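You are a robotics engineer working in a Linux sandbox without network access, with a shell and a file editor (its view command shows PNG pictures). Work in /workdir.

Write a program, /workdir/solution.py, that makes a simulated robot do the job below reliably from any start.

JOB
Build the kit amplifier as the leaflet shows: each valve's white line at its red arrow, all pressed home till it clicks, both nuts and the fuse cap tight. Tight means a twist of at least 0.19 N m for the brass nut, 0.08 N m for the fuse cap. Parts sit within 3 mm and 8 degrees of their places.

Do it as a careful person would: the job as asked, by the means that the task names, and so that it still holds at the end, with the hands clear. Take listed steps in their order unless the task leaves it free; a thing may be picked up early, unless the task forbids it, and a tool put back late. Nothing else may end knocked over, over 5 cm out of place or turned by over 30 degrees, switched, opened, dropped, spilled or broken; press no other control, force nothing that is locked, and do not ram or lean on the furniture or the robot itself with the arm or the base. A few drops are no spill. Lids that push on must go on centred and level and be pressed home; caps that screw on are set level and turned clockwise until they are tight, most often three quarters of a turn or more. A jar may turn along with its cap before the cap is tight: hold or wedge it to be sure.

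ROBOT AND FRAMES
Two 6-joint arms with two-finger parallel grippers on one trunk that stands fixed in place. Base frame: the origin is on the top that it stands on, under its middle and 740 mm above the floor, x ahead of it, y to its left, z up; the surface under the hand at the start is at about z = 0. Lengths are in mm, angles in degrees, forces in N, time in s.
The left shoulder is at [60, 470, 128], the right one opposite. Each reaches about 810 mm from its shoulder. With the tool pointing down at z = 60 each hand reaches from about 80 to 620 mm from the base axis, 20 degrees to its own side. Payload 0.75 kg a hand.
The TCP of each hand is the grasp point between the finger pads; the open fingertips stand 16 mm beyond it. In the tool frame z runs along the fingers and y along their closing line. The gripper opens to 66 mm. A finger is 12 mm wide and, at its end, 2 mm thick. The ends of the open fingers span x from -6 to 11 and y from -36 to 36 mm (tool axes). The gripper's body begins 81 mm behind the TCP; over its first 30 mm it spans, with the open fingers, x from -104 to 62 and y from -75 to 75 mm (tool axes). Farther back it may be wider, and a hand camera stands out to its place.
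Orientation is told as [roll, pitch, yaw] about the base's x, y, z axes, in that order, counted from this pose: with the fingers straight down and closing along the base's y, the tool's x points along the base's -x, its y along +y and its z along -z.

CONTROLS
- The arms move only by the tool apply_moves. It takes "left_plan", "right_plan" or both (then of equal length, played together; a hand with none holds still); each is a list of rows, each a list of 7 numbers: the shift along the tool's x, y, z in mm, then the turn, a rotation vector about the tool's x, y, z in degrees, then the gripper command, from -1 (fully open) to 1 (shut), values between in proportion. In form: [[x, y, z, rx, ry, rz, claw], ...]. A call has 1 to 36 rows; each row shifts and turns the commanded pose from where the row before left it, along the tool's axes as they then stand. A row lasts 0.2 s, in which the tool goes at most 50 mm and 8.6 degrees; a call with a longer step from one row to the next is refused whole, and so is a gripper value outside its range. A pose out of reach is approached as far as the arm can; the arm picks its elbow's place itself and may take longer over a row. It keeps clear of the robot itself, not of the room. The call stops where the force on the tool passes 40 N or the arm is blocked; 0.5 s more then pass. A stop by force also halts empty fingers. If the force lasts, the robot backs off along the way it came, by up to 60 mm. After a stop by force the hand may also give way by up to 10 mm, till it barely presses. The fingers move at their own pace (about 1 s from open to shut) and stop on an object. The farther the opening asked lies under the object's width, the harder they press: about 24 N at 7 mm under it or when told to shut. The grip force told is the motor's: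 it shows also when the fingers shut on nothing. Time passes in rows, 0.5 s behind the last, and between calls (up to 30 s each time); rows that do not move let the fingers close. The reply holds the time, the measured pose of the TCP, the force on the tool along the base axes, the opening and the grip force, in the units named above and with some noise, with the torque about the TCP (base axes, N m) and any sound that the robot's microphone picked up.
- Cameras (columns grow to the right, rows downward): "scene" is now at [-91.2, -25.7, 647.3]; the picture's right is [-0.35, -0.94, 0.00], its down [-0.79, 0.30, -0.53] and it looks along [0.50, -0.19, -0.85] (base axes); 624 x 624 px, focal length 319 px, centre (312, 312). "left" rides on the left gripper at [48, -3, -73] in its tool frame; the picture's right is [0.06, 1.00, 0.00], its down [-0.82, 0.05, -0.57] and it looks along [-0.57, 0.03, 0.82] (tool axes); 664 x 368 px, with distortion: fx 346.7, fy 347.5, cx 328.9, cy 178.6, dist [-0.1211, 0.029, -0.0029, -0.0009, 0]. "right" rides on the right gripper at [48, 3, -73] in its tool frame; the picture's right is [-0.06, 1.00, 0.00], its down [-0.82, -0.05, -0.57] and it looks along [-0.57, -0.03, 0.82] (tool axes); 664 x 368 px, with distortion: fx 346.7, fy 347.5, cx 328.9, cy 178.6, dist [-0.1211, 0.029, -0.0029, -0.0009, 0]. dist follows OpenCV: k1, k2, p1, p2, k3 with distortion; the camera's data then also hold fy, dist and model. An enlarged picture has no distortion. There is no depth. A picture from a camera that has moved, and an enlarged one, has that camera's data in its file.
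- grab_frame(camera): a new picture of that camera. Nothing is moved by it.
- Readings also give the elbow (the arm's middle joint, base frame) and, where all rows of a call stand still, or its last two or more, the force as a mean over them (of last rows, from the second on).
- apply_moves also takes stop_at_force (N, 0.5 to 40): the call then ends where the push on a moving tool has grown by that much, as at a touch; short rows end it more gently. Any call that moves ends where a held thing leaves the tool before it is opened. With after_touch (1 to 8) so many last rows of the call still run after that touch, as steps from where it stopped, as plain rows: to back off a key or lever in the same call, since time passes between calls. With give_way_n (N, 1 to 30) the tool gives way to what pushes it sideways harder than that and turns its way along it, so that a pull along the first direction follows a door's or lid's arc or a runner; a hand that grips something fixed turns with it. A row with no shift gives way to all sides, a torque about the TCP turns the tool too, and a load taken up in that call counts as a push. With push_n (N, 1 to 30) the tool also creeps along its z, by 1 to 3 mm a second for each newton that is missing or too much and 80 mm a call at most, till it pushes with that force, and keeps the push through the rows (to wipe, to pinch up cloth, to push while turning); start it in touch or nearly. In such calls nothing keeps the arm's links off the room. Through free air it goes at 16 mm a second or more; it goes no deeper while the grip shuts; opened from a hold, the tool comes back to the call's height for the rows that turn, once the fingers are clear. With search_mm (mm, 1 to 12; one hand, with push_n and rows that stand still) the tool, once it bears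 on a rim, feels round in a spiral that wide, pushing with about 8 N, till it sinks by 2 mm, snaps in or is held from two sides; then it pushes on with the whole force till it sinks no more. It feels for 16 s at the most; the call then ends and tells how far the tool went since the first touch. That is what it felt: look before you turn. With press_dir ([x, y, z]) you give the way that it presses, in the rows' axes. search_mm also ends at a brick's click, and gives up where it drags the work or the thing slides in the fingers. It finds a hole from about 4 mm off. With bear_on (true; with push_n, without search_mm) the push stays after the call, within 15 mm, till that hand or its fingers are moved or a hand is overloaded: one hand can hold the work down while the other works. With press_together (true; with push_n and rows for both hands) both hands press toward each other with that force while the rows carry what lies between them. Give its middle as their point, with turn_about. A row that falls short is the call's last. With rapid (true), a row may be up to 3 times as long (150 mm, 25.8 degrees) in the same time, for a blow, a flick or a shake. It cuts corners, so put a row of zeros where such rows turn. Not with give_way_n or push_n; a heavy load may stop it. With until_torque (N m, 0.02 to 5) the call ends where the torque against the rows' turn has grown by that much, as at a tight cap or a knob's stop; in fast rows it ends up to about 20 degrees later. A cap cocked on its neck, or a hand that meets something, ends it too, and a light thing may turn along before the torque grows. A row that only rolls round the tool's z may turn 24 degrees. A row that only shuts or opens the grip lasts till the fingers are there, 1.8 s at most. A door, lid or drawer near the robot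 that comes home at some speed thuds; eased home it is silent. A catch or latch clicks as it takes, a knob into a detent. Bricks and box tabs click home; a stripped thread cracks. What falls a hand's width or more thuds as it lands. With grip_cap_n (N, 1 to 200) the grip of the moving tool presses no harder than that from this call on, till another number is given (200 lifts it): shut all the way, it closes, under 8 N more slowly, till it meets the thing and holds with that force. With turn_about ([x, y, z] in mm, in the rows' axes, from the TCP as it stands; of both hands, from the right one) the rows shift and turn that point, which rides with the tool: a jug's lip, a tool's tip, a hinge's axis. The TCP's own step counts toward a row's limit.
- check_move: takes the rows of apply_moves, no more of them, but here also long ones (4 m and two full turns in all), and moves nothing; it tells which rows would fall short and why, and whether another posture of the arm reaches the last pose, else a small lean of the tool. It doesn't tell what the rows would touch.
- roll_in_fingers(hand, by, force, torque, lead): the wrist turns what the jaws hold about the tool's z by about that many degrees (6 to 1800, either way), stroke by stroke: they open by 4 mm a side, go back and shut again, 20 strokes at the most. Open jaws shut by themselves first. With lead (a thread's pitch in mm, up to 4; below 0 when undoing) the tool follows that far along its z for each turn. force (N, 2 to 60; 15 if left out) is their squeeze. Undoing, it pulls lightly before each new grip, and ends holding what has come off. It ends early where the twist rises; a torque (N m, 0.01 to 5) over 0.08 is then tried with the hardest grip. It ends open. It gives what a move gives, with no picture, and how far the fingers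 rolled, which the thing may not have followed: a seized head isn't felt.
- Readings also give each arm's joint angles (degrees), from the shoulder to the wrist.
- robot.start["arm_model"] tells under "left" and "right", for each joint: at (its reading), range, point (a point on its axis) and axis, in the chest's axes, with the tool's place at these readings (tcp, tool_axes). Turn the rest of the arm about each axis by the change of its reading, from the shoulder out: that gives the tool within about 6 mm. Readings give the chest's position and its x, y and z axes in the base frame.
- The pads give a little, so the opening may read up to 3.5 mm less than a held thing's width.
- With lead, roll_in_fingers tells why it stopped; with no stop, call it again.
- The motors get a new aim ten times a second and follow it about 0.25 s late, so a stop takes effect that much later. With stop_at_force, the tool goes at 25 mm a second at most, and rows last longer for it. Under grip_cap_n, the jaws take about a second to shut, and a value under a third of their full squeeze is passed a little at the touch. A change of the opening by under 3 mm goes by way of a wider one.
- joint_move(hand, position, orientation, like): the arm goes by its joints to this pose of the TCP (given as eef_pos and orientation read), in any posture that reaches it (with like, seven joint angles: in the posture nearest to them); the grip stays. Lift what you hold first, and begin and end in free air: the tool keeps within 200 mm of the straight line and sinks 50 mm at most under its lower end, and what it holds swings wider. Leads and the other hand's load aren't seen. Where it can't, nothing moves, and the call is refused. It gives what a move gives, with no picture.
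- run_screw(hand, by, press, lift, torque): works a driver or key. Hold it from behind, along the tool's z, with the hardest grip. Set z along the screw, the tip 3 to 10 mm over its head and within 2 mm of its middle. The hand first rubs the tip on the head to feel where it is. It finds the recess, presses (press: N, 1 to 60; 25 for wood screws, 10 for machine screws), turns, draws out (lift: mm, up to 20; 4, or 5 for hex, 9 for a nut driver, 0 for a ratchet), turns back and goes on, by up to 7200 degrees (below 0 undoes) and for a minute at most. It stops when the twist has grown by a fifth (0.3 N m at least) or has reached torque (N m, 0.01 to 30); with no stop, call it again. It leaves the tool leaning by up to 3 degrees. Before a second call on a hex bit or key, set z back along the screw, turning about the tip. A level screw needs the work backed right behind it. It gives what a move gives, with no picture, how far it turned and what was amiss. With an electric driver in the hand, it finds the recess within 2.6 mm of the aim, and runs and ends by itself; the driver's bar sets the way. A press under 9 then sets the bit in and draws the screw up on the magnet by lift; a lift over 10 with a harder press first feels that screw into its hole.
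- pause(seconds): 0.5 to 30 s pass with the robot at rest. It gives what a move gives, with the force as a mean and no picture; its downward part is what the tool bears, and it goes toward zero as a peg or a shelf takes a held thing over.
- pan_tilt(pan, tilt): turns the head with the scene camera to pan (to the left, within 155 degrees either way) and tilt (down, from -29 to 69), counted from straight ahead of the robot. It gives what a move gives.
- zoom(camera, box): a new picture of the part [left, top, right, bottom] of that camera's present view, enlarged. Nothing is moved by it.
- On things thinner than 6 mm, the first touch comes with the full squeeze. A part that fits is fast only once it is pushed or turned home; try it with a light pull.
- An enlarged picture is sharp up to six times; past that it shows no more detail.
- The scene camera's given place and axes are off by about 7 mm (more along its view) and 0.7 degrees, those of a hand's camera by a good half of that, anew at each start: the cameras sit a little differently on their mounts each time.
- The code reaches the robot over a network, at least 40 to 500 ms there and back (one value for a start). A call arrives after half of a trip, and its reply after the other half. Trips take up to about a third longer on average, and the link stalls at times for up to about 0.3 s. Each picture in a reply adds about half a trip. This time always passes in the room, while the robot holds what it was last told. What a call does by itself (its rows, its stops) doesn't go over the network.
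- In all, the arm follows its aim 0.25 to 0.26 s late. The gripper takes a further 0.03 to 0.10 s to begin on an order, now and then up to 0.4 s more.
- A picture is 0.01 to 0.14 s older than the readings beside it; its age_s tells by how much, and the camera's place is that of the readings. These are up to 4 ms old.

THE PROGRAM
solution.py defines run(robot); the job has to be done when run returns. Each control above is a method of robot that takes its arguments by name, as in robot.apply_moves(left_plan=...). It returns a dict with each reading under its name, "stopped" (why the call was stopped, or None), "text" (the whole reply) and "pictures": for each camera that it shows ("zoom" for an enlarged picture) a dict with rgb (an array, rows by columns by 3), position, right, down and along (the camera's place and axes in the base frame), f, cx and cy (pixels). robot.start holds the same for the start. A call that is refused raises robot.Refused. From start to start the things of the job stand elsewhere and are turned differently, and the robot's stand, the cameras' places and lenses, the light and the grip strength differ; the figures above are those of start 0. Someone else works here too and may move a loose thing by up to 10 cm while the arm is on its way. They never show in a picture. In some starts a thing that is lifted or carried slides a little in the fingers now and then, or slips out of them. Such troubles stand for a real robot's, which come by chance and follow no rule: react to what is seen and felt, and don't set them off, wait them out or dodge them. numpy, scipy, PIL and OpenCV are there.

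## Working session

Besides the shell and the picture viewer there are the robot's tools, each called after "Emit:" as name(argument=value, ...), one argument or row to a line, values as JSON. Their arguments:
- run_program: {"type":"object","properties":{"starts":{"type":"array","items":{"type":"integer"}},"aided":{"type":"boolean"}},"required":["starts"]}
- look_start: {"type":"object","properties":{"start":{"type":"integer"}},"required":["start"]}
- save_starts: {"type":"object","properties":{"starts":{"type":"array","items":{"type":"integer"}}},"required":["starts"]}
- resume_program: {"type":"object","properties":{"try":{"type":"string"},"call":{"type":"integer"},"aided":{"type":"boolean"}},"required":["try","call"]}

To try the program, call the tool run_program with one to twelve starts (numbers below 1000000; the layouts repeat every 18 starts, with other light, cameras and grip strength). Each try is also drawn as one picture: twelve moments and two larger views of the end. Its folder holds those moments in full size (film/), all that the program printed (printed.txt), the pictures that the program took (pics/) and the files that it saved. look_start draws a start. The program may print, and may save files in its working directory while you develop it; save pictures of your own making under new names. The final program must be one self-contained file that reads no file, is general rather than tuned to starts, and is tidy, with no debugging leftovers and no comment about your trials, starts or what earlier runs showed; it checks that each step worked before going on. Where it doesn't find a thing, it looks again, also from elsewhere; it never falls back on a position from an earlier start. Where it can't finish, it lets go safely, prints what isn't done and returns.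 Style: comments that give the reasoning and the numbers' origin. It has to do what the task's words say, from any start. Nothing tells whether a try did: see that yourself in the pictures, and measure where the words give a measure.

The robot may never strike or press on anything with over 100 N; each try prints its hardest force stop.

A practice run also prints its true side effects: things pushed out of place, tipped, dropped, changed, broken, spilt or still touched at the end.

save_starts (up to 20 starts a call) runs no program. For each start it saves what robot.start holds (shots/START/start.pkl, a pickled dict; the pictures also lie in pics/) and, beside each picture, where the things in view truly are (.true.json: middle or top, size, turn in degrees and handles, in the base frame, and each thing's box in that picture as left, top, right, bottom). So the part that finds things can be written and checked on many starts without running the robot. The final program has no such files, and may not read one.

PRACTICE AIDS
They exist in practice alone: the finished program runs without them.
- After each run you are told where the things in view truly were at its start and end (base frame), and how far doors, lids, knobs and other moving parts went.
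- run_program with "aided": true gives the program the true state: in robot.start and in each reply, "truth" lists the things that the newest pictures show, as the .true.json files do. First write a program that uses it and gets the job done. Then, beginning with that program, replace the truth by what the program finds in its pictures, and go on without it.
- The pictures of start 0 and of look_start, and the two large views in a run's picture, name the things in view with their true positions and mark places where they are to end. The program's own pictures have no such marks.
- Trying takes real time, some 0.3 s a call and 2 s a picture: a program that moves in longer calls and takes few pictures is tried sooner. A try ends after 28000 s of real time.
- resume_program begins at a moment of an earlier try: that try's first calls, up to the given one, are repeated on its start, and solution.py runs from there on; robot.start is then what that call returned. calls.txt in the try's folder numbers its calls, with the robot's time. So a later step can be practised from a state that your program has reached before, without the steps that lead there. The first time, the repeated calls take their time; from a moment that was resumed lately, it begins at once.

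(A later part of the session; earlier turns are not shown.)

```bash
cd /workdir; cat src/20_edges.py src/30_chassis.py
```

```text
# ---------------------------------------------------------------------------------------------
# Pictures, and fitting the edges of a known shape to them
# ---------------------------------------------------------------------------------------------

def stated_pose(picture):
    u, _, v = np.linalg.svd(np.array([picture["right"], picture["down"], picture["along"]]).T)
    return frame(u @ v, picture["position"])


class View:
    """A picture with the best known pose of its camera."""

    def __init__(self, picture, camera):
        self.camera = camera
        self.rgb = picture["rgb"]
        self.stated = self.pose = stated_pose(picture)
        self.focal = np.array([picture["f"], picture.get("fy", picture["f"])])
        self.centre = np.array([picture["cx"], picture["cy"]])
        self.lens = picture.get("dist")
        self.size = np.array(self.rgb.shape[1::-1])
        # The square root evens out contrast between sunlit and shaded places; the blur takes
        # the grain and the sharpening halos out.
        self.tone = cv2.GaussianBlur(np.sqrt(self.rgb.astype(np.float32) + 8) * 16, (0, 0), 0.8)
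        self.covered = np.zeros(self.rgb.shape[:2], np.uint8)
        dx, dy = (cv2.Sobel(self.tone, -1, *order, scale=1 / 8) for order in ((1, 0), (0, 1)))
        xx, xy, yy = (np.einsum("ijk,ijk->ij", a, b) for a, b in ((dx, dx), (dx, dy), (dy, dy)))
        self.slopes = np.sqrt(xx + yy)
        # The edges' doubled direction as a vector: 1 long on a clear edge, 0 on plain ground.
        # Grain gives a squared slope of about 2; an edge of 6 counts half.
        self.field = np.dstack([xx - yy, 2 * xy]) / (xx + yy + 6)[..., None]

    @property
    def eye(self):
        return self.pose[:3, 3]

    def project(self, points):
        seen = put(inverse(self.pose), points)
        # Points far outside the picture are held back, as the lens formula folds over there.
        xy = np.clip(seen[..., :2] / np.maximum(seen[..., 2:], 1.0), -2, 2)
        if self.lens is not None:
            k1, k2, p1, p2, _ = self.lens
            x, y = xy[..., 0], xy[..., 1]
            r2 = x * x + y * y
            gain = 1 + k1 * r2 + k2 * r2 * r2
            xy = np.stack([x * gain + 2 * p1 * x * y + p2 * (r2 + 2 * x * x),
                           y * gain + p1 * (r2 + 2 * y * y) + 2 * p2 * x * y], -1)
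        return xy * self.focal + self.centre

    def rays(self, pixels):
        xy = (np.asarray(pixels, float) - self.centre) / self.focal
        if self.lens is not None:
            xy = cv2.undistortPoints(xy.reshape(-1, 1, 2), np.eye(3), np.array(self.lens)
                                     ).reshape(xy.shape)
        return unit(np.concatenate([xy, np.ones_like(xy[..., :1])], -1)) @ self.pose[:3, :3].T

    def on_level(self, pixels, z):
        rays = self.rays(pixels)
        return self.eye + rays * (z - self.eye[2]) / np.minimum(rays[..., 2:], -0.05)

    def scale(self, point):
        """Pixels to the millimetre at a point."""
        return self.focal[0] / max((point - self.eye) @ self.pose[:3, 2], 1.0)

    def shows(self, pixels, border=3):
        inside = ((pixels > border) & (pixels < self.size - 1 - border)).all(-1)
        at = np.clip(pixels, 0, self.size - 1).astype(int)
        return inside & (self.covered[at[..., 1], at[..., 0]] == 0)

    def cover(self, points):
        """Marks what a convex thing with these corners hides."""
        ahead = put(inverse(self.pose), points)[:, 2] > 5
        if ahead.sum() > 2:
            hull = cv2.convexHull(self.project(points[ahead]).round().astype(np.int32))
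            cv2.fillConvexPoly(self.covered, hull, 1)

    def without(self, solids):
        """The same view with what these solids fill left out."""
        view = copy.copy(self)
        view.covered = self.covered.copy()
        for solid in solids:
            view.cover(solid.corners())
        return view

    def sample(self, pixels, image=None):
        at = np.atleast_2d(pixels).astype(np.float32)
        at = at if at.ndim == 3 else at[:, None]
        values = cv2.remap(self.tone if image is None else image, at[..., 0], at[..., 1],
                           cv2.INTER_LINEAR, borderMode=cv2.BORDER_REPLICATE)
        return values.reshape(pixels.shape[:-1] + (-1,))


# An outline is an array with a row for each sample of an edge: its place and the edge's way.

def arc(x, y, z, radius, count, start=0, end=360):
    a = np.radians(start + (np.arange(count) + 0.5) / count * (end - start))
    c, s = np.cos(a), np.sin(a)
    return np.stack([x + radius * c, y + radius * s, z + 0 * c, -s, c, 0 * c], 1)


def stroke(a, b, count):
    a, b = np.array(a, float), np.array(b, float)
    share = (np.arange(count)[:, None] + 0.5) / count
    return np.hstack([a + share * (b - a), np.tile(unit(b - a), (count, 1))])


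def moved(pose, outline):
    return np.hstack([put(pose, outline[:, :3]), outline[:, 3:] @ pose[:3, :3].T])


def in_picture(view, outline):
    """Pixels and edge normals of an outline that is given in the base frame."""
    pixels = view.project(outline[:, :3])
    along = unit(view.project(outline[:, :3] + 0.1 * outline[:, 3:]) - pixels)
    return pixels, np.stack([-along[:, 1], along[:, 0]], 1)


def nearest_edges(view, pixels, normals, reach):
    """Offset along each normal to the most likely edge within reach, and that edge's weight."""
    steps = np.arange(-reach - 1, reach + 1.01, 0.5)
    lines = pixels[:, None] + steps[:, None] * normals[:, None]
    side = normals[:, None, ::-1] * (1.2, -1.2)
    profile = (view.sample(lines + side) + view.sample(lines - side)) / 2
    slope = length(profile[:, 2:] - profile[:, :-2])
    steps, middle = steps[2:-2], slope[:, 1:-1]
    peak = (middle >= slope[:, 2:]) & (middle > slope[:, :-2])
    # A strong edge counts no more than a clear one (slope 15), so that nearness decides.
    merit = peak * np.minimum(middle, 15) * np.exp(-0.5 * (steps / (0.6 * reach)) ** 2)
    row, best = np.arange(len(pixels)), merit.argmax(1)
    a, b, c = slope[row, best], slope[row, best + 1], slope[row, best + 2]
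    offset = steps[best] + np.clip(0.25 * (a - c) / np.minimum(a - 2 * b + c, -1e-6), -0.5, 0.5)
    return offset, np.clip((b - 2) / 8, 0, 1) * (merit.max(1) > 0)


class Fit:
    """A shape's pose fitted to the edges in some views.

    outline(view, pose) gives the edges that the view should show, in the shape's own frame.
    spread is how far the pose may lie from the guess: six deviations along the shape's axes,
    or their covariance. reaches are the search widths in pixels, one for each round.
    """

    def __init__(self, views, outline, guess, spread, reaches=(5, 4, 3, 2, 2), start=None):
        spread = np.asarray(spread, float)
        prior = np.diag(spread ** -2) if spread.ndim == 1 else np.linalg.inv(spread)
        self.pose = guess if start is None else start
        for reach in reaches:
            rows = np.vstack([self.measure(v, outline(v, self.pose), reach) for v in views])
            slopes, offsets, weights = rows[:, :6], rows[:, 6], rows[:, 7]
            drift, step = untwist(inverse(guess) @ self.pose), np.zeros(6)
            for _ in range(4):
                miss = offsets - slopes @ step
                robust = weights / (1 + (miss / (0.3 * reach)) ** 2) ** 2
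                # Neighbouring samples share their errors: each counts as good to 1 pixel only.
                self.information = slopes.T @ (robust[:, None] * slopes)
                step = np.linalg.solve(self.information + prior,
                                       slopes.T @ (robust * offsets) - prior @ drift)
            self.pose = self.pose @ twist(step)
        self.covariance = np.linalg.inv(self.information + prior)
        self.count = len(rows)
        self.hits = (weights * (abs(miss) < 0.9)).sum()
        self.support = self.hits / max(self.count, 1)

    def measure(self, view, outline, reach):
        placed = moved(self.pose, outline)
        pixels, normals = in_picture(view, placed)
        keep = view.shows(pixels)
        if not keep.any():
            return np.zeros((0, 8))
        offsets, weights = nearest_edges(view, pixels[keep], normals[keep], reach)
        slopes = np.stack([((view.project(placed[keep, :3] + 0.1 * axis) - pixels[keep])
                            * normals[keep]).sum(1) / 0.1 for axis in self.pose[:3, :3].T], 1)
        turning = np.radians(np.cross(outline[keep, :3], slopes))
        return np.column_stack([slopes, turning, offsets, weights])


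def doubled(normals):
    x, y = normals.T
    return np.stack([x * x - y * y, 2 * x * y], 1).astype(np.float32)


class EdgeMap:
    """A view's edges, shrunk and blurred, for sliding outlines over them.

    An outline scores +1 on clear edges of its own direction and -1 on edges across it, so that
    a tangle of other edges gives no more than plain ground does.
    """

    MARGIN = 120

    def __init__(self, view, shrink, blur=0.6):
        self.view, self.shrink = view, shrink
        field = cv2.GaussianBlur(view.field * (view.covered == 0)[..., None], (0, 0), blur * shrink)
        scaling = np.array([[1 / shrink, 0, self.MARGIN], [0, 1 / shrink, self.MARGIN]])
        field = cv2.warpAffine(field, scaling, (view.size / shrink).astype(int) + 2 * self.MARGIN)
        # Wood grain has a direction all over, which must not pass for an edge.
        field -= cv2.GaussianBlur(field, (0, 0), 4)
        self.field = np.ascontiguousarray(field.transpose(2, 0, 1))

    def busy(self, point, half):
        """Whether there are clear edges of all directions round a point: more than lines give."""
        scale = self.view.scale(point) / self.shrink
        x, y = self.view.project(point) / self.shrink + self.MARGIN
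        x0, x1, y0, y1 = np.maximum([x, x, y, y] + half * scale * np.array([-1, 1, -1, 1]), 0).astype(int)
        slanted = self.field[1, y0:y1, x0:x1]
        return min((slanted > 0.3).sum(), (slanted < -0.3).sum()) > 3 * scale

    def best(self, outline, reach):
        """The best mean score of an outline (base frame) within reach pixels, and its shift."""
        pixels, normals = in_picture(self.view, outline)
        n = min(int(reach / self.shrink) + 1, self.MARGIN // 2)
        side, count = 2 * n + 1, len(pixels)
        windows = np.lib.stride_tricks.sliding_window_view(self.field, (side, side), (1, 2))
        x, y = np.clip(np.round(pixels / self.shrink).astype(int) + self.MARGIN - n,
                       0, np.array(windows.shape[2:0:-1]) - 1).T
        scores = doubled(normals).ravel() @ windows[[0, 1], y[:, None], x[:, None]].reshape(-1, side ** 2)
        row, column = divmod(scores.argmax(), side)
        return scores.max() / max(count, 1), np.array([column - n, row - n]) * self.shrink


def agreement(view, outline):
    """The score of each sample of an outline (base frame) that the view shows, with a play of
    0.6 mm to either side for what the shapes leave out."""
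    pixels, normals = in_picture(view, outline)
    keep = view.shows(pixels)
    if not keep.any():
        return np.zeros(0)
    play = max(0.6 * view.scale(outline[:, :3].mean(0)), 0.7)
    lines = pixels[keep, None] + np.array([-play, 0, play])[:, None] * normals[keep, None]
    scores = (view.sample(lines, view.field) * doubled(normals[keep])[:, None]).sum(2)
    return (scores.max(1) + scores.mean(1)) / 2


# ---------------------------------------------------------------------------------------------
# The chassis. Its frame lies on the table under its middle, x along it, y toward the back row.
# All sizes of the kit were measured in camera pictures taken from several sides.
# ---------------------------------------------------------------------------------------------

PLATE = 50.0
STUDS = [(-113, 58), (113, 58)]
CAPACITOR_SOCKETS = [(-53, 62), (53, 62)]
RECTIFIER_SOCKET = (0, 56)
POWER_SOCKETS = [(-100, -12), (100, -12)]
SMALL_SOCKETS = [(-35, -8), (35, -8)]
SHAFTS = [(-30, -66), (30, -66)]
LAMP, FUSE_HOLDER = (-115, -68), (115, -68)

# Sockets: place, outer radius, height, radius of the hole, distance of the red arrow's tip.
SOCKETS = ([(at, 14.75, 8.7, 8.4, None) for at in CAPACITOR_SOCKETS]
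           + [(at, 17.9, 10.7, 9.5, 21.1) for at in POWER_SOCKETS + [RECTIFIER_SOCKET]]
           + [(at, 11.4, 7.7, 6.0, 14.5) for at in SMALL_SOCKETS])


def flat_marks():
    """Edges of the chassis that look the same from every side."""
    edges = [arc(*LAMP, 51.5, 9.5, 16), arc(*LAMP, 61, 4.6, 12),
             arc(*FUSE_HOLDER, 68, 6.5, 12), arc(*FUSE_HOLDER, 68, 3.7, 8)]
    edges += [stroke((x + s * 5.2, y - 2.5, 52), (x + s * 5.2, y + 2.5, 52), 3)
              for x, y in SHAFTS for s in (-1, 1)]
    for (x, y), radius, height, hole, arrow in SOCKETS:
        edges.append(arc(x, y, PLATE + height, radius, int(2 * radius)))
        edges.append(arc(x, y, PLATE + height, hole, 14, *((-30, 210) if arrow else (0, 360))))
        if arrow:
            tip, left, right = [(x + dx, y - arrow - dy, PLATE)
                                for dx, dy in ((0, 0), (-3.26, 5.3), (3.26, 5.3))]
            edges += [stroke(tip, left, 3), stroke(left, right, 3), stroke(right, tip, 3)]
    for side in (-1, 1):
        edges += [arc(side * 142.8, y, PLATE + 0.5, 2.1, 6) for y in (-88.4, 14.9, 88.4)]
        edges += [stroke((side * 149.8, -90, PLATE), (side * 149.8, 90, PLATE), 16),
                  stroke((-145, side * 94.6, PLATE), (145, side * 94.6, PLATE), 24)]
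    return np.vstack(edges)


FLAT_MARKS = flat_marks()


def chassis_outline(eye):
    """The bare chassis's edges as seen from a point in its own frame."""
    edges = [FLAT_MARKS]
    for at, radius in [s[:2] for s in SOCKETS] + [(FUSE_HOLDER, 10.3)]:
        facing = heading(eye[:2] - at)
        edges.append(arc(*at, PLATE, radius, 10, facing - 60, facing + 60))
    for at in STUDS:
        across = 2.93 * unit(np.cross(eye - (*at, 0), EZ))
        edges += [stroke((*at, PLATE + 5) + s * across, (*at, 90) + s * across, 8) for s in (-1, 1)]
    return np.vstack(edges)


def chassis_candidates(view):
    """Rough poses of the chassis, the likeliest first, by matching a sketch of its top."""
    step = 2.5
    x, y = np.meshgrid(np.arange(-100, 650, step), np.arange(-560, 460, step))
    pixels = view.project(np.stack([x, y, 0 * x + PLATE + 8], -1))
    top = view.sample(pixels, cv2.GaussianBlur(view.tone, (0, 0), 0.4 * step * view.scale(300 * EX)))
    # The blue channel sets the grey plate off against the wood; fine detail counts most.
    top = top[..., 2] - 0.7 * cv2.GaussianBlur(top[..., 2], (0, 0), 6)
    side = 2 * int(185 / step) + 1
    sketch = np.zeros((side, side), np.float32)

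    def spot(at):
        return tuple(int(round(16 * (v / step + side // 2))) for v in at)

    cv2.rectangle(sketch, spot((-150, -95)), spot((150, 95)), 0.5, -1, shift=4)
    for at, radius, _, hole, arrow in SOCKETS:
        shade = 0.0 if not arrow else 0.35 if at == RECTIFIER_SOCKET else 1.0
        cv2.circle(sketch, spot(at), int(16 * radius / step), shade, -1, shift=4)
        cv2.circle(sketch, spot(at), int(16 * hole / step), -0.2, -1, shift=4)
    cv2.circle(sketch, spot(FUSE_HOLDER), int(16 * 10 / step), -0.2, -1, shift=4)
    sketch = cv2.GaussianBlur(sketch, (0, 0), 0.8)
    sketch -= 0.7 * cv2.GaussianBlur(sketch, (0, 0), 6)
    found = []
    for yaw in range(0, 360, 3):
        turned = cv2.warpAffine(sketch, cv2.getRotationMatrix2D((side // 2,) * 2, -yaw, 1),
                                (side, side))
        _, score, _, (i, j) = cv2.minMaxLoc(cv2.matchTemplate(top, turned, cv2.TM_CCORR))
        middle = j + side // 2, i + side // 2
        found.append((score, shift(x[middle], y[middle]) @ turn(2, yaw)))
    return [pose for _, pose in sorted(found, key=lambda entry: -entry[0])[:4]]
```

```bash
cd /workdir; cat src/35_parts.py src/37_furniture.py
```

```text
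# ---------------------------------------------------------------------------------------------
# The parts. Each is round about its z axis, which runs from its foot to its top. A valve's white
# line faces its -y and a knob's pointer its +y, so that when seated they have the chassis's axes.
# ---------------------------------------------------------------------------------------------

class Kind:
    """What a kind of part looks like.

    profile: (radius, height) from the foot up. rings: the circles that show as edges.
    opaque: drums (radius, foot, top) that hide what is behind them.
    paints: bands (radius, height, radius, height) with their colour.
    dome: the profile of the mirror inside a valve's top.
    """

    def __init__(self, name, count, profile, rings, opaque, paints, dome=()):
        self.name, self.count, self.paints = name, count, paints
        self.profile = np.array(profile, float)
        self.radius, self.height = self.profile.max(0)
        self.middle, self.outlines = self.height / 2 * EZ, {}
        spacing = np.clip(self.height / 30, 1.5, 2.5)
        self.opaque = [Solid(shift(z=foot + 0.2), top - foot - 0.4, r - 0.4)
                       for r, foot, top in opaque]
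        self.rings = np.vstack([arc(0, 0, z, r, int(6.3 * r / spacing) + 2) for r, z in rings])
        sides, bends = [], []
        for line in filter(len, (profile, dome)):
            line = np.array([(0, line[0][1]), *line, (0, line[-1][1])], float)
            ways = unit(np.diff(line, axis=0))
            sides += [stroke((*a, 0), (*b, 0), int(length(b - a) / spacing + 0.7))[:, [0, 1, 3, 4]]
                      for a, b in zip(line, line[1:]) if b[1] > a[1]]
            for (r, z), below, above in zip(line[1:], ways, ways[1:]):
                if (r, z) not in rings and below[0] * above[1] > below[1] * above[0]:
                    rows = arc(0, 0, z, r, int(6.3 * r / spacing) + 2)
                    normals = [way[1] * unit(rows[:, :3] * (1, 1, 0)) - way[0] * EZ
                               for way in (below, above)]
                    bends.append(np.hstack([rows, *normals]))
        self.sides, self.bends = np.vstack(sides), np.vstack(bends + [np.zeros((0, 12))])
        self.points = np.vstack([arc(0, 0, z, np.interp(z, *self.profile.T[::-1]), 12)[:, :3]
                                 for z in np.linspace(0, self.height, int(self.height / 7) + 2)])

    def outline(self, eye):
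        """The edges seen from a point in the part's frame. Those from 2 degrees and a tenth of
        the distance away are as good, and the part is round, so each is worked out only once."""
        way = eye - self.middle
        key = round(heading((length(way[:2]), way[2])) / 2), round(10 * np.log(length(way)))
        if key not in self.outlines:
            self.outlines[key] = self.edges_from(
                self.middle + put(turn(1, -2 * key[0]), np.exp(key[1] / 10) * EX))
        return moved(turn(2, heading(way)), self.outlines[key])

    def edges_from(self, eye):
        sight = eye - self.bends[:, :3]
        grazed = (sight * self.bends[:, 6:9]).sum(1) * (sight * self.bends[:, 9:]).sum(1) < 0
        edges = [self.rings, self.bends[grazed, :6]]
        # A side is seen edge-on where its normal stands square to the line of sight.
        r, z, outward, upward = self.sides.T
        cosine = (r + outward / upward * (eye[2] - z)) / max(length(eye[:2]), 1e-6)
        for sign in (-1, 1):
            a = np.arctan2(eye[1], eye[0]) + sign * np.arccos(np.clip(cosine, -1, 1))
            c, s = np.cos(a), np.sin(a)
            edges.append(np.stack([r * c, r * s, z, outward * c, outward * s, upward], 1)
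                         [abs(cosine) < 0.97])
        edges = np.vstack(edges)
        # Foreshortened edges keep a fitting share of their samples, spread by the golden ratio.
        share = length(np.cross(edges[:, 3:], unit(eye - edges[:, :3])))
        return unhidden(edges[np.arange(len(edges)) * 0.618 % 1 < share], eye, self.opaque)

    def solid(self, pose):
        return Solid(pose, self.height, self.radius)

    def painted(self, eye):
        """For each paint, points of it that face the eye."""
        for (r0, z0, r1, z1), colour in self.paints:
            points = np.vstack([arc(0, 0, z0 + k * (z1 - z0), r0 + k * (r1 - r0), 24)[:, :3]
                                for k in (0.2, 0.5, 0.8)])
            normals = unit(points * (1, 1, 0)) * (z1 - z0) - EZ * (r1 - r0)
            facing = (unit(normals) * unit(eye - points)).sum(1) > 0.2
            yield unhidden(points[facing], eye, self.opaque), colour


# A colour is a range of log(red / green), log(blue / green) and log(brightness), wide enough for
# sun and shade and for the cameras' colour casts.
DARK = (-0.35, 0.4), (-0.5, 0.3), (0, 4.2)
SLATE = (-0.2, 0.1), (-0.1, 0.18), (3.2, 4.8)
WHITE = (-0.18, 0.16), (-0.18, 0.12), (4.3, 6)
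CREAM = (-0.13, 0.12), (-0.24, 0.02), (4.85, 6)
PALE = (-0.18, 0.3), (-0.45, 0.12), (4.2, 6)
GOLD = (-0.05, 0.33), (-1.15, -0.6), (3.8, 5.6)
COPPER = (0.45, 0.8), (-1.25, -0.45), (3.4, 4.8)
RED = (0.8, 2), (-0.55, 0.3), (2.8, 4.8)
BRICK = (0.45, 2), (-0.4, 0.3), (2.8, 4.8)
BLUE = (-0.8, 0.1), (0.25, 0.8), (3.3, 4.6)
WOOD = (0.05, 0.32), (-0.5, -0.1), (4, 5.4)
PLAIN = SLATE, CREAM, GOLD, BLUE

TRANSFORMER = Kind("transformer", 2, [(27.5, 0), (27.5, 41.5), (25.5, 44)],
                   [(27.5, 0), (27.5, 7.8), (27.5, 14), (26.5, 43), (3.3, 44)], [(27.5, 0, 42)],
                   [((27.5, 16, 27.5, 40), DARK), ((24, 44, 6, 44), SLATE)])
NUT = Kind("brass nut", 2, [(7.8, 0), (7.8, 4), (12.5, 4), (12.5, 13)],
           [(12.5, 4), (12.5, 13), (3, 13)], [(12.5, 4, 13)], [((11.5, 13, 4, 13), GOLD), ((8.5, 4, 11.5, 4), GOLD)])
CAPACITOR = Kind("capacitor", 2, [(8, 0), (8, 8), (14, 8), (14, 58)],
                 [(14, 8), (14, 13.2), (14, 16.4), (14, 58), (11.5, 58)], [(14, 8, 58)],
                 [((14, 20, 14, 55), BLUE), ((10, 58, 1, 58), WHITE)])
RECTIFIER = Kind("rectifier valve", 1,
                 [(9.3, 0), (9.3, 10), (16, 10), (16, 28.5), (13.5, 28.5), (18.3, 63), (13, 82),
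                  (12.7, 94), (10, 98), (3, 102)],
                 [(16, 10), (16, 28.5), (11.6, 38), (11.6, 81.5), (11, 92.5)],
                 [(16, 10, 28.5), (6, 38, 81), (11.6, 81, 82), (11, 92.5, 95.5), (8, 95, 98)],
                 [((16, 12, 16, 27), BRICK)],
                 [(11, 92.5), (9.8, 96), (3.5, 99)])
POWER_VALVE = Kind("power valve", 2,
                   [(9.3, 0), (9.3, 10), (16, 10), (16, 28.3), (14.6, 28.3), (14.6, 83), (12.5, 90),
                    (4, 95)],
                   [(16, 10), (16, 28.3), (11.9, 37), (11.9, 76.3), (11.2, 85.5)],
                   [(16, 10, 28.3), (6, 37, 76), (11.9, 75.8, 76.8), (11.2, 85.5, 88), (8, 88, 91)],
                   [((16, 12, 16, 27), DARK)],
                   [(11.2, 85.5), (9, 89.5), (3, 92)])
SMALL_VALVE = Kind("small valve", 2,
                   [(5.6, 0), (5.6, 7), (10.3, 7), (10.4, 49), (7.5, 54.5), (2, 57)],
                   [(10.3, 7), (10.2, 12), (8.4, 18), (8.4, 44.7), (8.2, 46.8)],
                   [(10.2, 7, 12), (4.5, 18, 44), (8.4, 44.2, 45.2), (8.2, 46.8, 50), (6, 50, 52.5)],
                   [((10.2, 7.5, 10.2, 11.5), DARK)],
                   [(8.2, 46.8), (7.4, 50.5), (2, 53.7)])
SHIELD = Kind("valve shield", 2, [(14.1, 0), (14.1, 48)],
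              [(14.1, 0), (14.1, 10.5), (14.1, 37.7), (14.1, 48), (12, 48)], [(14.1, 0, 48)],
              [((14.1, 12, 14.1, 47), COPPER)])
FUSE = Kind("fuse", 1, [(3.1, 0), (3.1, 32)], [(3.1, 26.3), (3.1, 32), (3.1, 5.5), (3.1, 0)], [(3.1, 0, 32)],
            [((3, 15, 3, 26), WHITE)])
FUSE_CAP = Kind("fuse cap", 1, [(11, 0), (11, 30)], [(11, 0), (11, 30)], [(11, 0, 30)],
                [((11, 3, 11, 27), DARK), ((10, 30, 1, 30), SLATE)])
JEWEL = Kind("lamp lens", 1, [(9, 0), (9, 11), (4, 17)], [(9, 0), (9, 11)], [(9, 0, 11), (6, 11, 14)],
             [((8.5, 11.5, 4, 17), RED), ((9, 1, 9, 10), RED)])
KNOB = Kind("pointer knob", 2, [(14, 0), (13.3, 16.5), (11.5, 18.7)], [(14, 0), (12.5, 17.7)],
            [(13.4, 0, 17)], [((11, 18.7, 2, 18.7), CREAM), ((14, 1, 13.4, 16), PALE)])
KINDS = [TRANSFORMER, NUT, CAPACITOR, RECTIFIER, SMALL_VALVE, SHIELD, POWER_VALVE, FUSE, FUSE_CAP,
         JEWEL, KNOB]


# ---------------------------------------------------------------------------------------------
# What else stands on the table
# ---------------------------------------------------------------------------------------------

def rectangle(x0, x1, y0, y1, z, spacing):
    marks = [(x0, y0, z), (x1, y0, z), (x1, y1, z), (x0, y1, z), (x0, y0, z)]
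    return np.vstack([stroke(a, b, int(length(np.subtract(a, b)) / spacing))
                      for a, b in zip(marks, marks[1:])])


class Rack:
    """A wooden block with a row of holes: (y, radius, the height of a part's foot in it, kinds)."""

    HEIGHT = 16.0

    def __init__(self, half, holes):
        self.half, self.holes, self.middle = half, holes, self.HEIGHT * EZ
        self.edges = np.vstack([rectangle(-20, 20, -half, half, self.HEIGHT, 4)]
                               + [arc(0, y, self.HEIGHT, r, int(2 * r)) for y, r, _, _ in holes])

    def outline(self, eye):
        return self.edges

    def painted(self, eye):
        return [(stroke((x, -self.half, self.HEIGHT), (x, self.half, self.HEIGHT), 20)[:, :3], WOOD)
                for x in (-17, 17)]

    def solid(self, pose):
        return Solid(pose, self.HEIGHT, half=(20, self.half))


class Leaflet:
    """An A3 board with three printed rows that leans back by 30 degrees from its lower edge."""

    BOARD = shift(z=4) @ turn(1, 30)
    middle = put(BOARD, 100 * EZ)
    edges = moved(BOARD @ turn(1, -90), np.vstack(
        [rectangle(0, 298, -210, 210, 0, 6), rectangle(8, 266, -202, 202, 0, 12)]
        + [stroke((x, -200, 0), (x, 200, 0), 25) for x in (92, 179)]))

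    def outline(self, eye):
        return self.edges

    def painted(self, eye):
        margins = [((0, y, 10), (0, y, 290)) for y in (-206, 206)] + [((0, -200, 4), (0, -50, 4)),
                   ((0, 50, 4), (0, 200, 4)), ((0, -200, 285), (0, -120, 285))]
        return [(put(self.BOARD, stroke(*ends, 20)[:, :3]), WHITE) for ends in margins]

    def solid(self, pose):
        return Solid(pose @ self.BOARD @ shift(x=4), 300, half=(5, 211))


RACKS = [Rack(90, [(y, 14, 6, (RECTIFIER, POWER_VALVE)) for y in (-66, 0, 66)]),
         Rack(90, [(-66, 4, 4, (FUSE,))] + [(y, 9.4, 9, (SMALL_VALVE,)) for y in (0, 66)]),
         Rack(57, [(y, 9, 8, (CAPACITOR,)) for y in (-33, 33)])]
LEAFLET = Leaflet()
```

```bash
cd /workdir; cat src/38_finding.py
```

```text
# ---------------------------------------------------------------------------------------------
# Finding things in a picture
# ---------------------------------------------------------------------------------------------

def seen_outline(shape, solids=()):
    """A shape's outline as Fit asks for it, less what the solids hide."""
    def outline(view, pose):
        rows = shape.outline(put(inverse(pose), view.eye))
        shown = unhidden(np.column_stack([put(pose, rows[:, :3]), rows]), view.eye, solids)
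        return shown[:, 3:]
    return outline


def table_spots(view, zone, spacing, height=0.0):
    """Points of a grid over a zone (x, x, y, y) whose surroundings the view shows."""
    x, y = np.meshgrid(*[np.arange(low + spacing / 2, high + spacing / 2, spacing)
                         for low, high in (zone[:2], zone[2:])])
    spots = np.stack([x.ravel(), y.ravel(), 0 * x.ravel() + height], 1)
    around = spots[:, None] + arc(0, 0, 0, 0.4 * spacing, 6)[:, :3]
    return spots[view.shows(view.project(around)).any(1)]


def matches(edges, shape, attitudes, zone, spacing, least):
    """Poses of a shape that score at least so much, the best first.

    An attitude is a pose but for its place on the table. Perspective changes the outline little
    within a cell of the grid, so there it is only slid about.
    """
    view, found = edges.view, []
    cells = table_spots(view, zone, spacing, put(attitudes[0], shape.middle)[2])
    cells = [cell for cell in cells if edges.busy(cell, 0.6 * spacing + shape.middle[2])]
    for attitude in attitudes:
        middle = put(attitude, shape.middle)
        for cell in cells:
            spot = np.array([*cell[:2], middle[2]])
            pose = shift(*(spot - middle)) @ attitude
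            outline = shape.outline(put(inverse(pose), view.eye))
            score, offset = edges.best(moved(pose, outline[::len(outline) // 150 + 1]), 0.62 * spacing * view.scale(spot))
            if score > least:
                there = view.on_level(view.project(spot) + offset, middle[2])
                found.append((score, shift(*(there - spot)) @ pose))
    return [pose for _, pose in sorted(found, key=lambda entry: -entry[0])]


def distinct(poses, shape, count, apart, turned=180):
    """The first so many poses, less each that is much like one before it."""
    kept, middles, axes = [], np.zeros((0, 3)), np.zeros((0, 3))
    for pose in poses:
        middle = put(pose, shape.middle)
        alike = (length(middles - middle) < apart) & (axes @ pose[:3, 2] >= np.cos(np.radians(turned)))
        if len(kept) < count and not alike.any():
            kept.append(pose)
            middles, axes = np.vstack([middles, middle]), np.vstack([axes, pose[:3, 2]])
    return kept


def likeness(views, shape, pose, solids=()):
    """How well the views show a shape at a pose: 0.5 to 0.9 if it is there, else under 0.45.

    That is its edges' mean score, less up to 0.4 for wrong colours. A glimpse counts less.
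    """
    scores, misses = [], [0.0]
    for view in views:
        scores.append(agreement(view, moved(pose, seen_outline(shape, solids)(view, pose))))
        for points, colour in shape.painted(put(inverse(pose), view.eye)):
            pixels = view.project(unhidden(put(pose, points), view.eye, solids))
            pixels = pixels[view.shows(pixels)]
            if len(pixels) > 3:
                red, green, blue = np.log(view.sample(pixels, view.rgb) + 6.0).T
                tints = np.stack([red - green, blue - green, (red + green + blue) / 3], 1)
                off = abs(tints - np.clip(tints, *np.transpose(colour))) @ (1.5, 1.5, 0.4)
                misses.append(np.percentile(off, 40))
                if colour in PLAIN:
                    misses.append(max(np.median(view.sample(pixels, view.slopes)) - 3, 0) / 15)
    scores = np.concatenate(scores)
    whole = len(shape.outline(put(inverse(pose), views[0].eye)))
    return scores.sum() / max(len(scores), 0.4 * whole, 25) - min(sum(misses), 0.4)


def find_furniture(views, shape, yaws, zone, others):
    """The pose of a large thing that stands flat, not where the others do; None if there is none."""
    def best(guesses):
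        poses = [Fit(views, seen_outline(shape), guess, (8, 8, 0.01, 0.01, 0.01, 5), (8, 5, 3, 2)).pose
                 for guess in guesses]
        return max(((likeness(views, shape, pose), pose) for pose in poses), key=lambda entry: entry[0])

    edges = EdgeMap(views[0].without(others), max(3 * views[0].scale(300 * EX), 1.5))
    spacing = 100 - 0.5 * shape.middle[2]  # A tall thing's outline changes sooner with its place.
    guesses = matches(edges, shape, [turn(2, yaw) for yaw in yaws], zone, spacing, 0.03)[:20]
    if guesses:
        # Lines that run side by side can hold a fit in the wrong place, so it is shaken once.
        pose = best(guesses)[1]
        score, pose = best([pose @ shift(x) @ turn(2, yaw) for x in (-6, 0, 6) for yaw in (-3, 0, 3)])
        if score > 0.55:
            return pose
    return None


def rested(kind, pose, eye, supports):
    """One picture tells distance poorly: slides a pose along the line of sight till it lies as
    low as it can without sinking into anything."""
    sight = unit(put(pose, kind.middle) - eye)
    poses = np.array([shift(*(far * sight)) @ pose for far in np.arange(-30, 30, 0.5)])
    sunk = np.maximum(-clearances(supports, poses, kind.points), 0)
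    return poses[(poses[:, 2, 3] + 3 * sunk + 100 * (sunk > 4)).argmin()]


def tipped(kind):
    """Attitudes of a part that has fallen: flat, propped on something, or on its head."""
    attitudes = [turn(2, yaw) @ turn(1, tilt) for tilt in ((90, 65) if kind.height > 50 else (90,))
                 for yaw in np.arange(0, 360, 10 if kind.height > 30 else 20)]
    if kind in (TRANSFORMER, NUT, CAPACITOR, FUSE_CAP, KNOB):
        attitudes.append(turn(1, 180))
    return [lifted(pose, -put(pose, kind.points)[:, 2].min()) for pose in attitudes]


class Part:
    """A part, where it is, and whether its line or pointer is known to follow that pose."""

    def __init__(self, kind, pose, score=0.0):
        self.kind, self.pose, self.score = kind, pose, score
        self.marked = False

    @property
    def centre(self):
        return put(self.pose, self.kind.middle)

    @property
    def solid(self):
        return self.kind.solid(self.pose)

    @property
    def upright(self):
        return lean(self.pose) < 12

    def overlaps(self, other):
        return any(b.solid.gap(put(a.pose, a.kind.points * (0.5, 0.5, 1)))[12:-12].min() < -1
                   for a, b in ((self, other), (other, self)))


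# How far a rough match may be off, along and about the part's own axes.
STANDING, FALLEN = (4, 4, 0.01, 0.01, 0.01, 0.01), (6, 6, 6, 8, 8, 0.01)


def in_the_way(solids, view, kind, pose):
    """The solids that may hide some of a part."""
    middle = put(pose, kind.middle)
    return [solid for solid in solids if solid.gap([middle])[0] > 0
            and (solid.low < np.maximum(middle + kind.height, view.eye)).all()
            and (solid.high > np.minimum(middle - kind.height, view.eye)).all()]


def sighting(views, kind, pose, spread, solids):
    """A part fitted to the views from a rough pose, and scored."""
    hiding = in_the_way(solids, views[0], kind, pose)
    reaches = max(views[0].scale(pose[:3, 3]) / 1.7, 1) * np.array([4, 3, 2, 2])
    pose = Fit(views, seen_outline(kind, hiding), pose, spread, reaches).pose
    return Part(kind, pose, likeness(views, kind, pose, hiding))


def recognised(view, kind, pose, spread, solids, reach):
    """A part that should be within reach mm of a pose, fitted from there and from the best match."""
    middle, scale = put(pose, kind.middle), view.scale(put(pose, kind.middle))
    outline = seen_outline(kind, in_the_way(solids, view, kind, pose))(view, pose)
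    guesses = [pose]
    if len(outline):
        offset = EdgeMap(view, 0.8 * scale).best(moved(pose, outline), reach * scale)[1]
        guesses.append(shift(*(view.on_level(view.project(middle) + offset, middle[2]) - middle)) @ pose)
    return max((sighting([view], kind, guess, spread, solids) for guess in guesses),
               key=lambda part: part.score)


def shaken(views, part, solids):
    """The best fit round about a fallen part's: its many like edges can hold a fit awry."""
    kind = part.kind
    for _ in range(2):
        about = part.pose @ shift(*kind.middle)
        shakes = np.vstack([np.diag([0, 0, 4, 6, 8, 0])[2:5] * sign for sign in (-1, 1)])
        part = max([part] + [sighting(views, kind, about @ twist(x) @ shift(*-kind.middle), FALLEN,
                                      solids) for x in shakes], key=lambda part: part.score)
    return part


def find_parts(views, wanted, zone, supports, racks, known, level=0.0):
    """The parts that views show in a zone at a level, no more of a kind than wanted says.

    supports are the solids of the furniture, racks the racks with their poses, and known the
    parts that are accounted for. What stands clearly is taken first; the kinds that are still
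    missing then are sought in every attitude, among the edges that nothing explains.
    """
    def standing(kind):
        poses = matches(edges, kind, [shift(z=level)], zone, spacing, 0.12)
        holes = [pose @ shift(0, y, z) for rack, pose in racks
                 for y, _, z, kinds in rack.holes if kind in kinds]
        parts = [sighting(views, kind, pose, STANDING, solids())
                 for pose in distinct(poses, kind, 10, 3)]
        return [part for part in parts if clearances(supports, [part.pose], kind.points) > -6] + [
            sighting(views, kind, pose, STANDING, solids()) for pose in holes
            if zone[0] < pose[0, 3] < zone[1] and zone[2] < pose[1, 3] < zone[3]]

    def fallen(kind):
        poses = matches(edges, kind, [lifted(pose, level) for pose in tipped(kind)], zone,
                        2 * spacing, 0.05)
        parts = [sighting(views, kind, pose, FALLEN, solids()) for pose in distinct(poses, kind, 50, 6, 8)]
        for part in sorted(parts, key=lambda part: -part.score)[:5]:
            part = shaken(views, part, solids())
            if len(views) == 1:
                part.pose = rested(kind, part.pose, view.eye, supports)
            if clearances(supports, [part.pose], kind.points) > -4:
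                yield part

    def merit(part):
        """Squat parts seldom fall over, and their few edges fit in many places."""
        doubt = 0.35 if part.kind is FUSE else 0.25 if part.kind.height < 50 else 0
        return part.score - doubt * (not part.upright)

    def take(parts, least):
        for part in sorted(parts, key=merit, reverse=True):
            kind = part.kind
            if (merit(part) > least and kind in missing()
                    and not any(part.overlaps(other) for other in known + found)):
                # Edges that a part just taken explains or hides no longer count for this one.
                hiding = in_the_way(solids(), view, kind, part.pose)
                part.score = min(part.score, likeness(views, kind, part.pose, hiding) + 0.1)
                if merit(part) > least:
                    found.append(part)

    def missing():
        return [kind for kind in wanted if sum(part.kind is kind for part in found) < wanted[kind]]

    def solids():
        return supports + [part.solid for part in known + found]

    view, found = views[0], []
    ground = view.on_level(view.centre, level)
    scale, spacing = view.scale(ground), min(length(ground - view.eye) / 14, 45)
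    view = view.without([solid for solid in supports if solid.high[2] > level + 20])
    edges = EdgeMap(view, 1.1 * scale)
    take([part for kind in missing() for part in standing(kind)], 0.6)
    if missing():
        edges = EdgeMap(view.without([part.solid for part in known + found]), 1.5 * scale)
        take([part for kind in missing() for part in standing(kind)], 0.52)
        take([part for kind in missing() for part in (*standing(kind), *fallen(kind))], 0.42)
    return found


# A valve's white line runs up its base: the base's radius, and the heights between which to look.
BASES = {RECTIFIER: (16.2, 13, 26), POWER_VALVE: (16.2, 13, 26), SMALL_VALVE: (10.5, 8, 11.3)}
DEGREES = np.arange(360)


def ridges(view, rings, width):
    """For each degree round some rings, how much lighter it is than both its sides."""
    tone = np.median(view.sample(view.project(rings)).min(-1), 0)
    tone = np.mean([np.roll(tone, k) for k in range(-int(width / 4), int(width / 4) + 1)], 0)
    sides = np.roll(tone, int(width)), np.roll(tone, -int(width))
    return tone - np.maximum(*sides), tone - np.minimum(*sides)


def peak(values, near, span):
    """The middle of the hump of some values by degree that lies within a span of a degree."""
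    around = near + np.arange(-span, span + 1)
    values = np.nan_to_num(values[around % 360])
    weights = np.maximum(values - 0.4 * values.max(), 0) + 1e-9
    return weights @ around / weights.sum()


def line_contrast(view, kind, pose):
    """How clearly a white line of 2.2 mm shows at each degree round a valve; NaN where unseen."""
    radius, low, high = BASES[kind]
    rings = np.array([moved(pose, arc(0, 0, z, radius, 360, -0.5, 359.5))[:, :3]
                      for z in np.linspace(low, high, 5)])
    facing = heading(put(inverse(pose), view.eye))
    seen = (abs(wrap(DEGREES - facing)) < 58) & view.shows(view.project(rings)).all(0)
    return np.where(seen, ridges(view, rings, np.degrees(2.2 / radius))[0], np.nan)


def pointer_turn(view, pose):
    """How far a knob's black pointer lies from the +y of its pose; None if it doesn't show."""
    rings = np.array([moved(pose, arc(0, 0, KNOB.height, r, 360, -0.5, 359.5))[:, :3]
                      for r in np.linspace(6, 10, 5)])
    darkness = -ridges(view, rings, 18)[1]
    return wrap(peak(darkness, darkness.argmax(), 15) - 90) if darkness.max() > 25 else None
```

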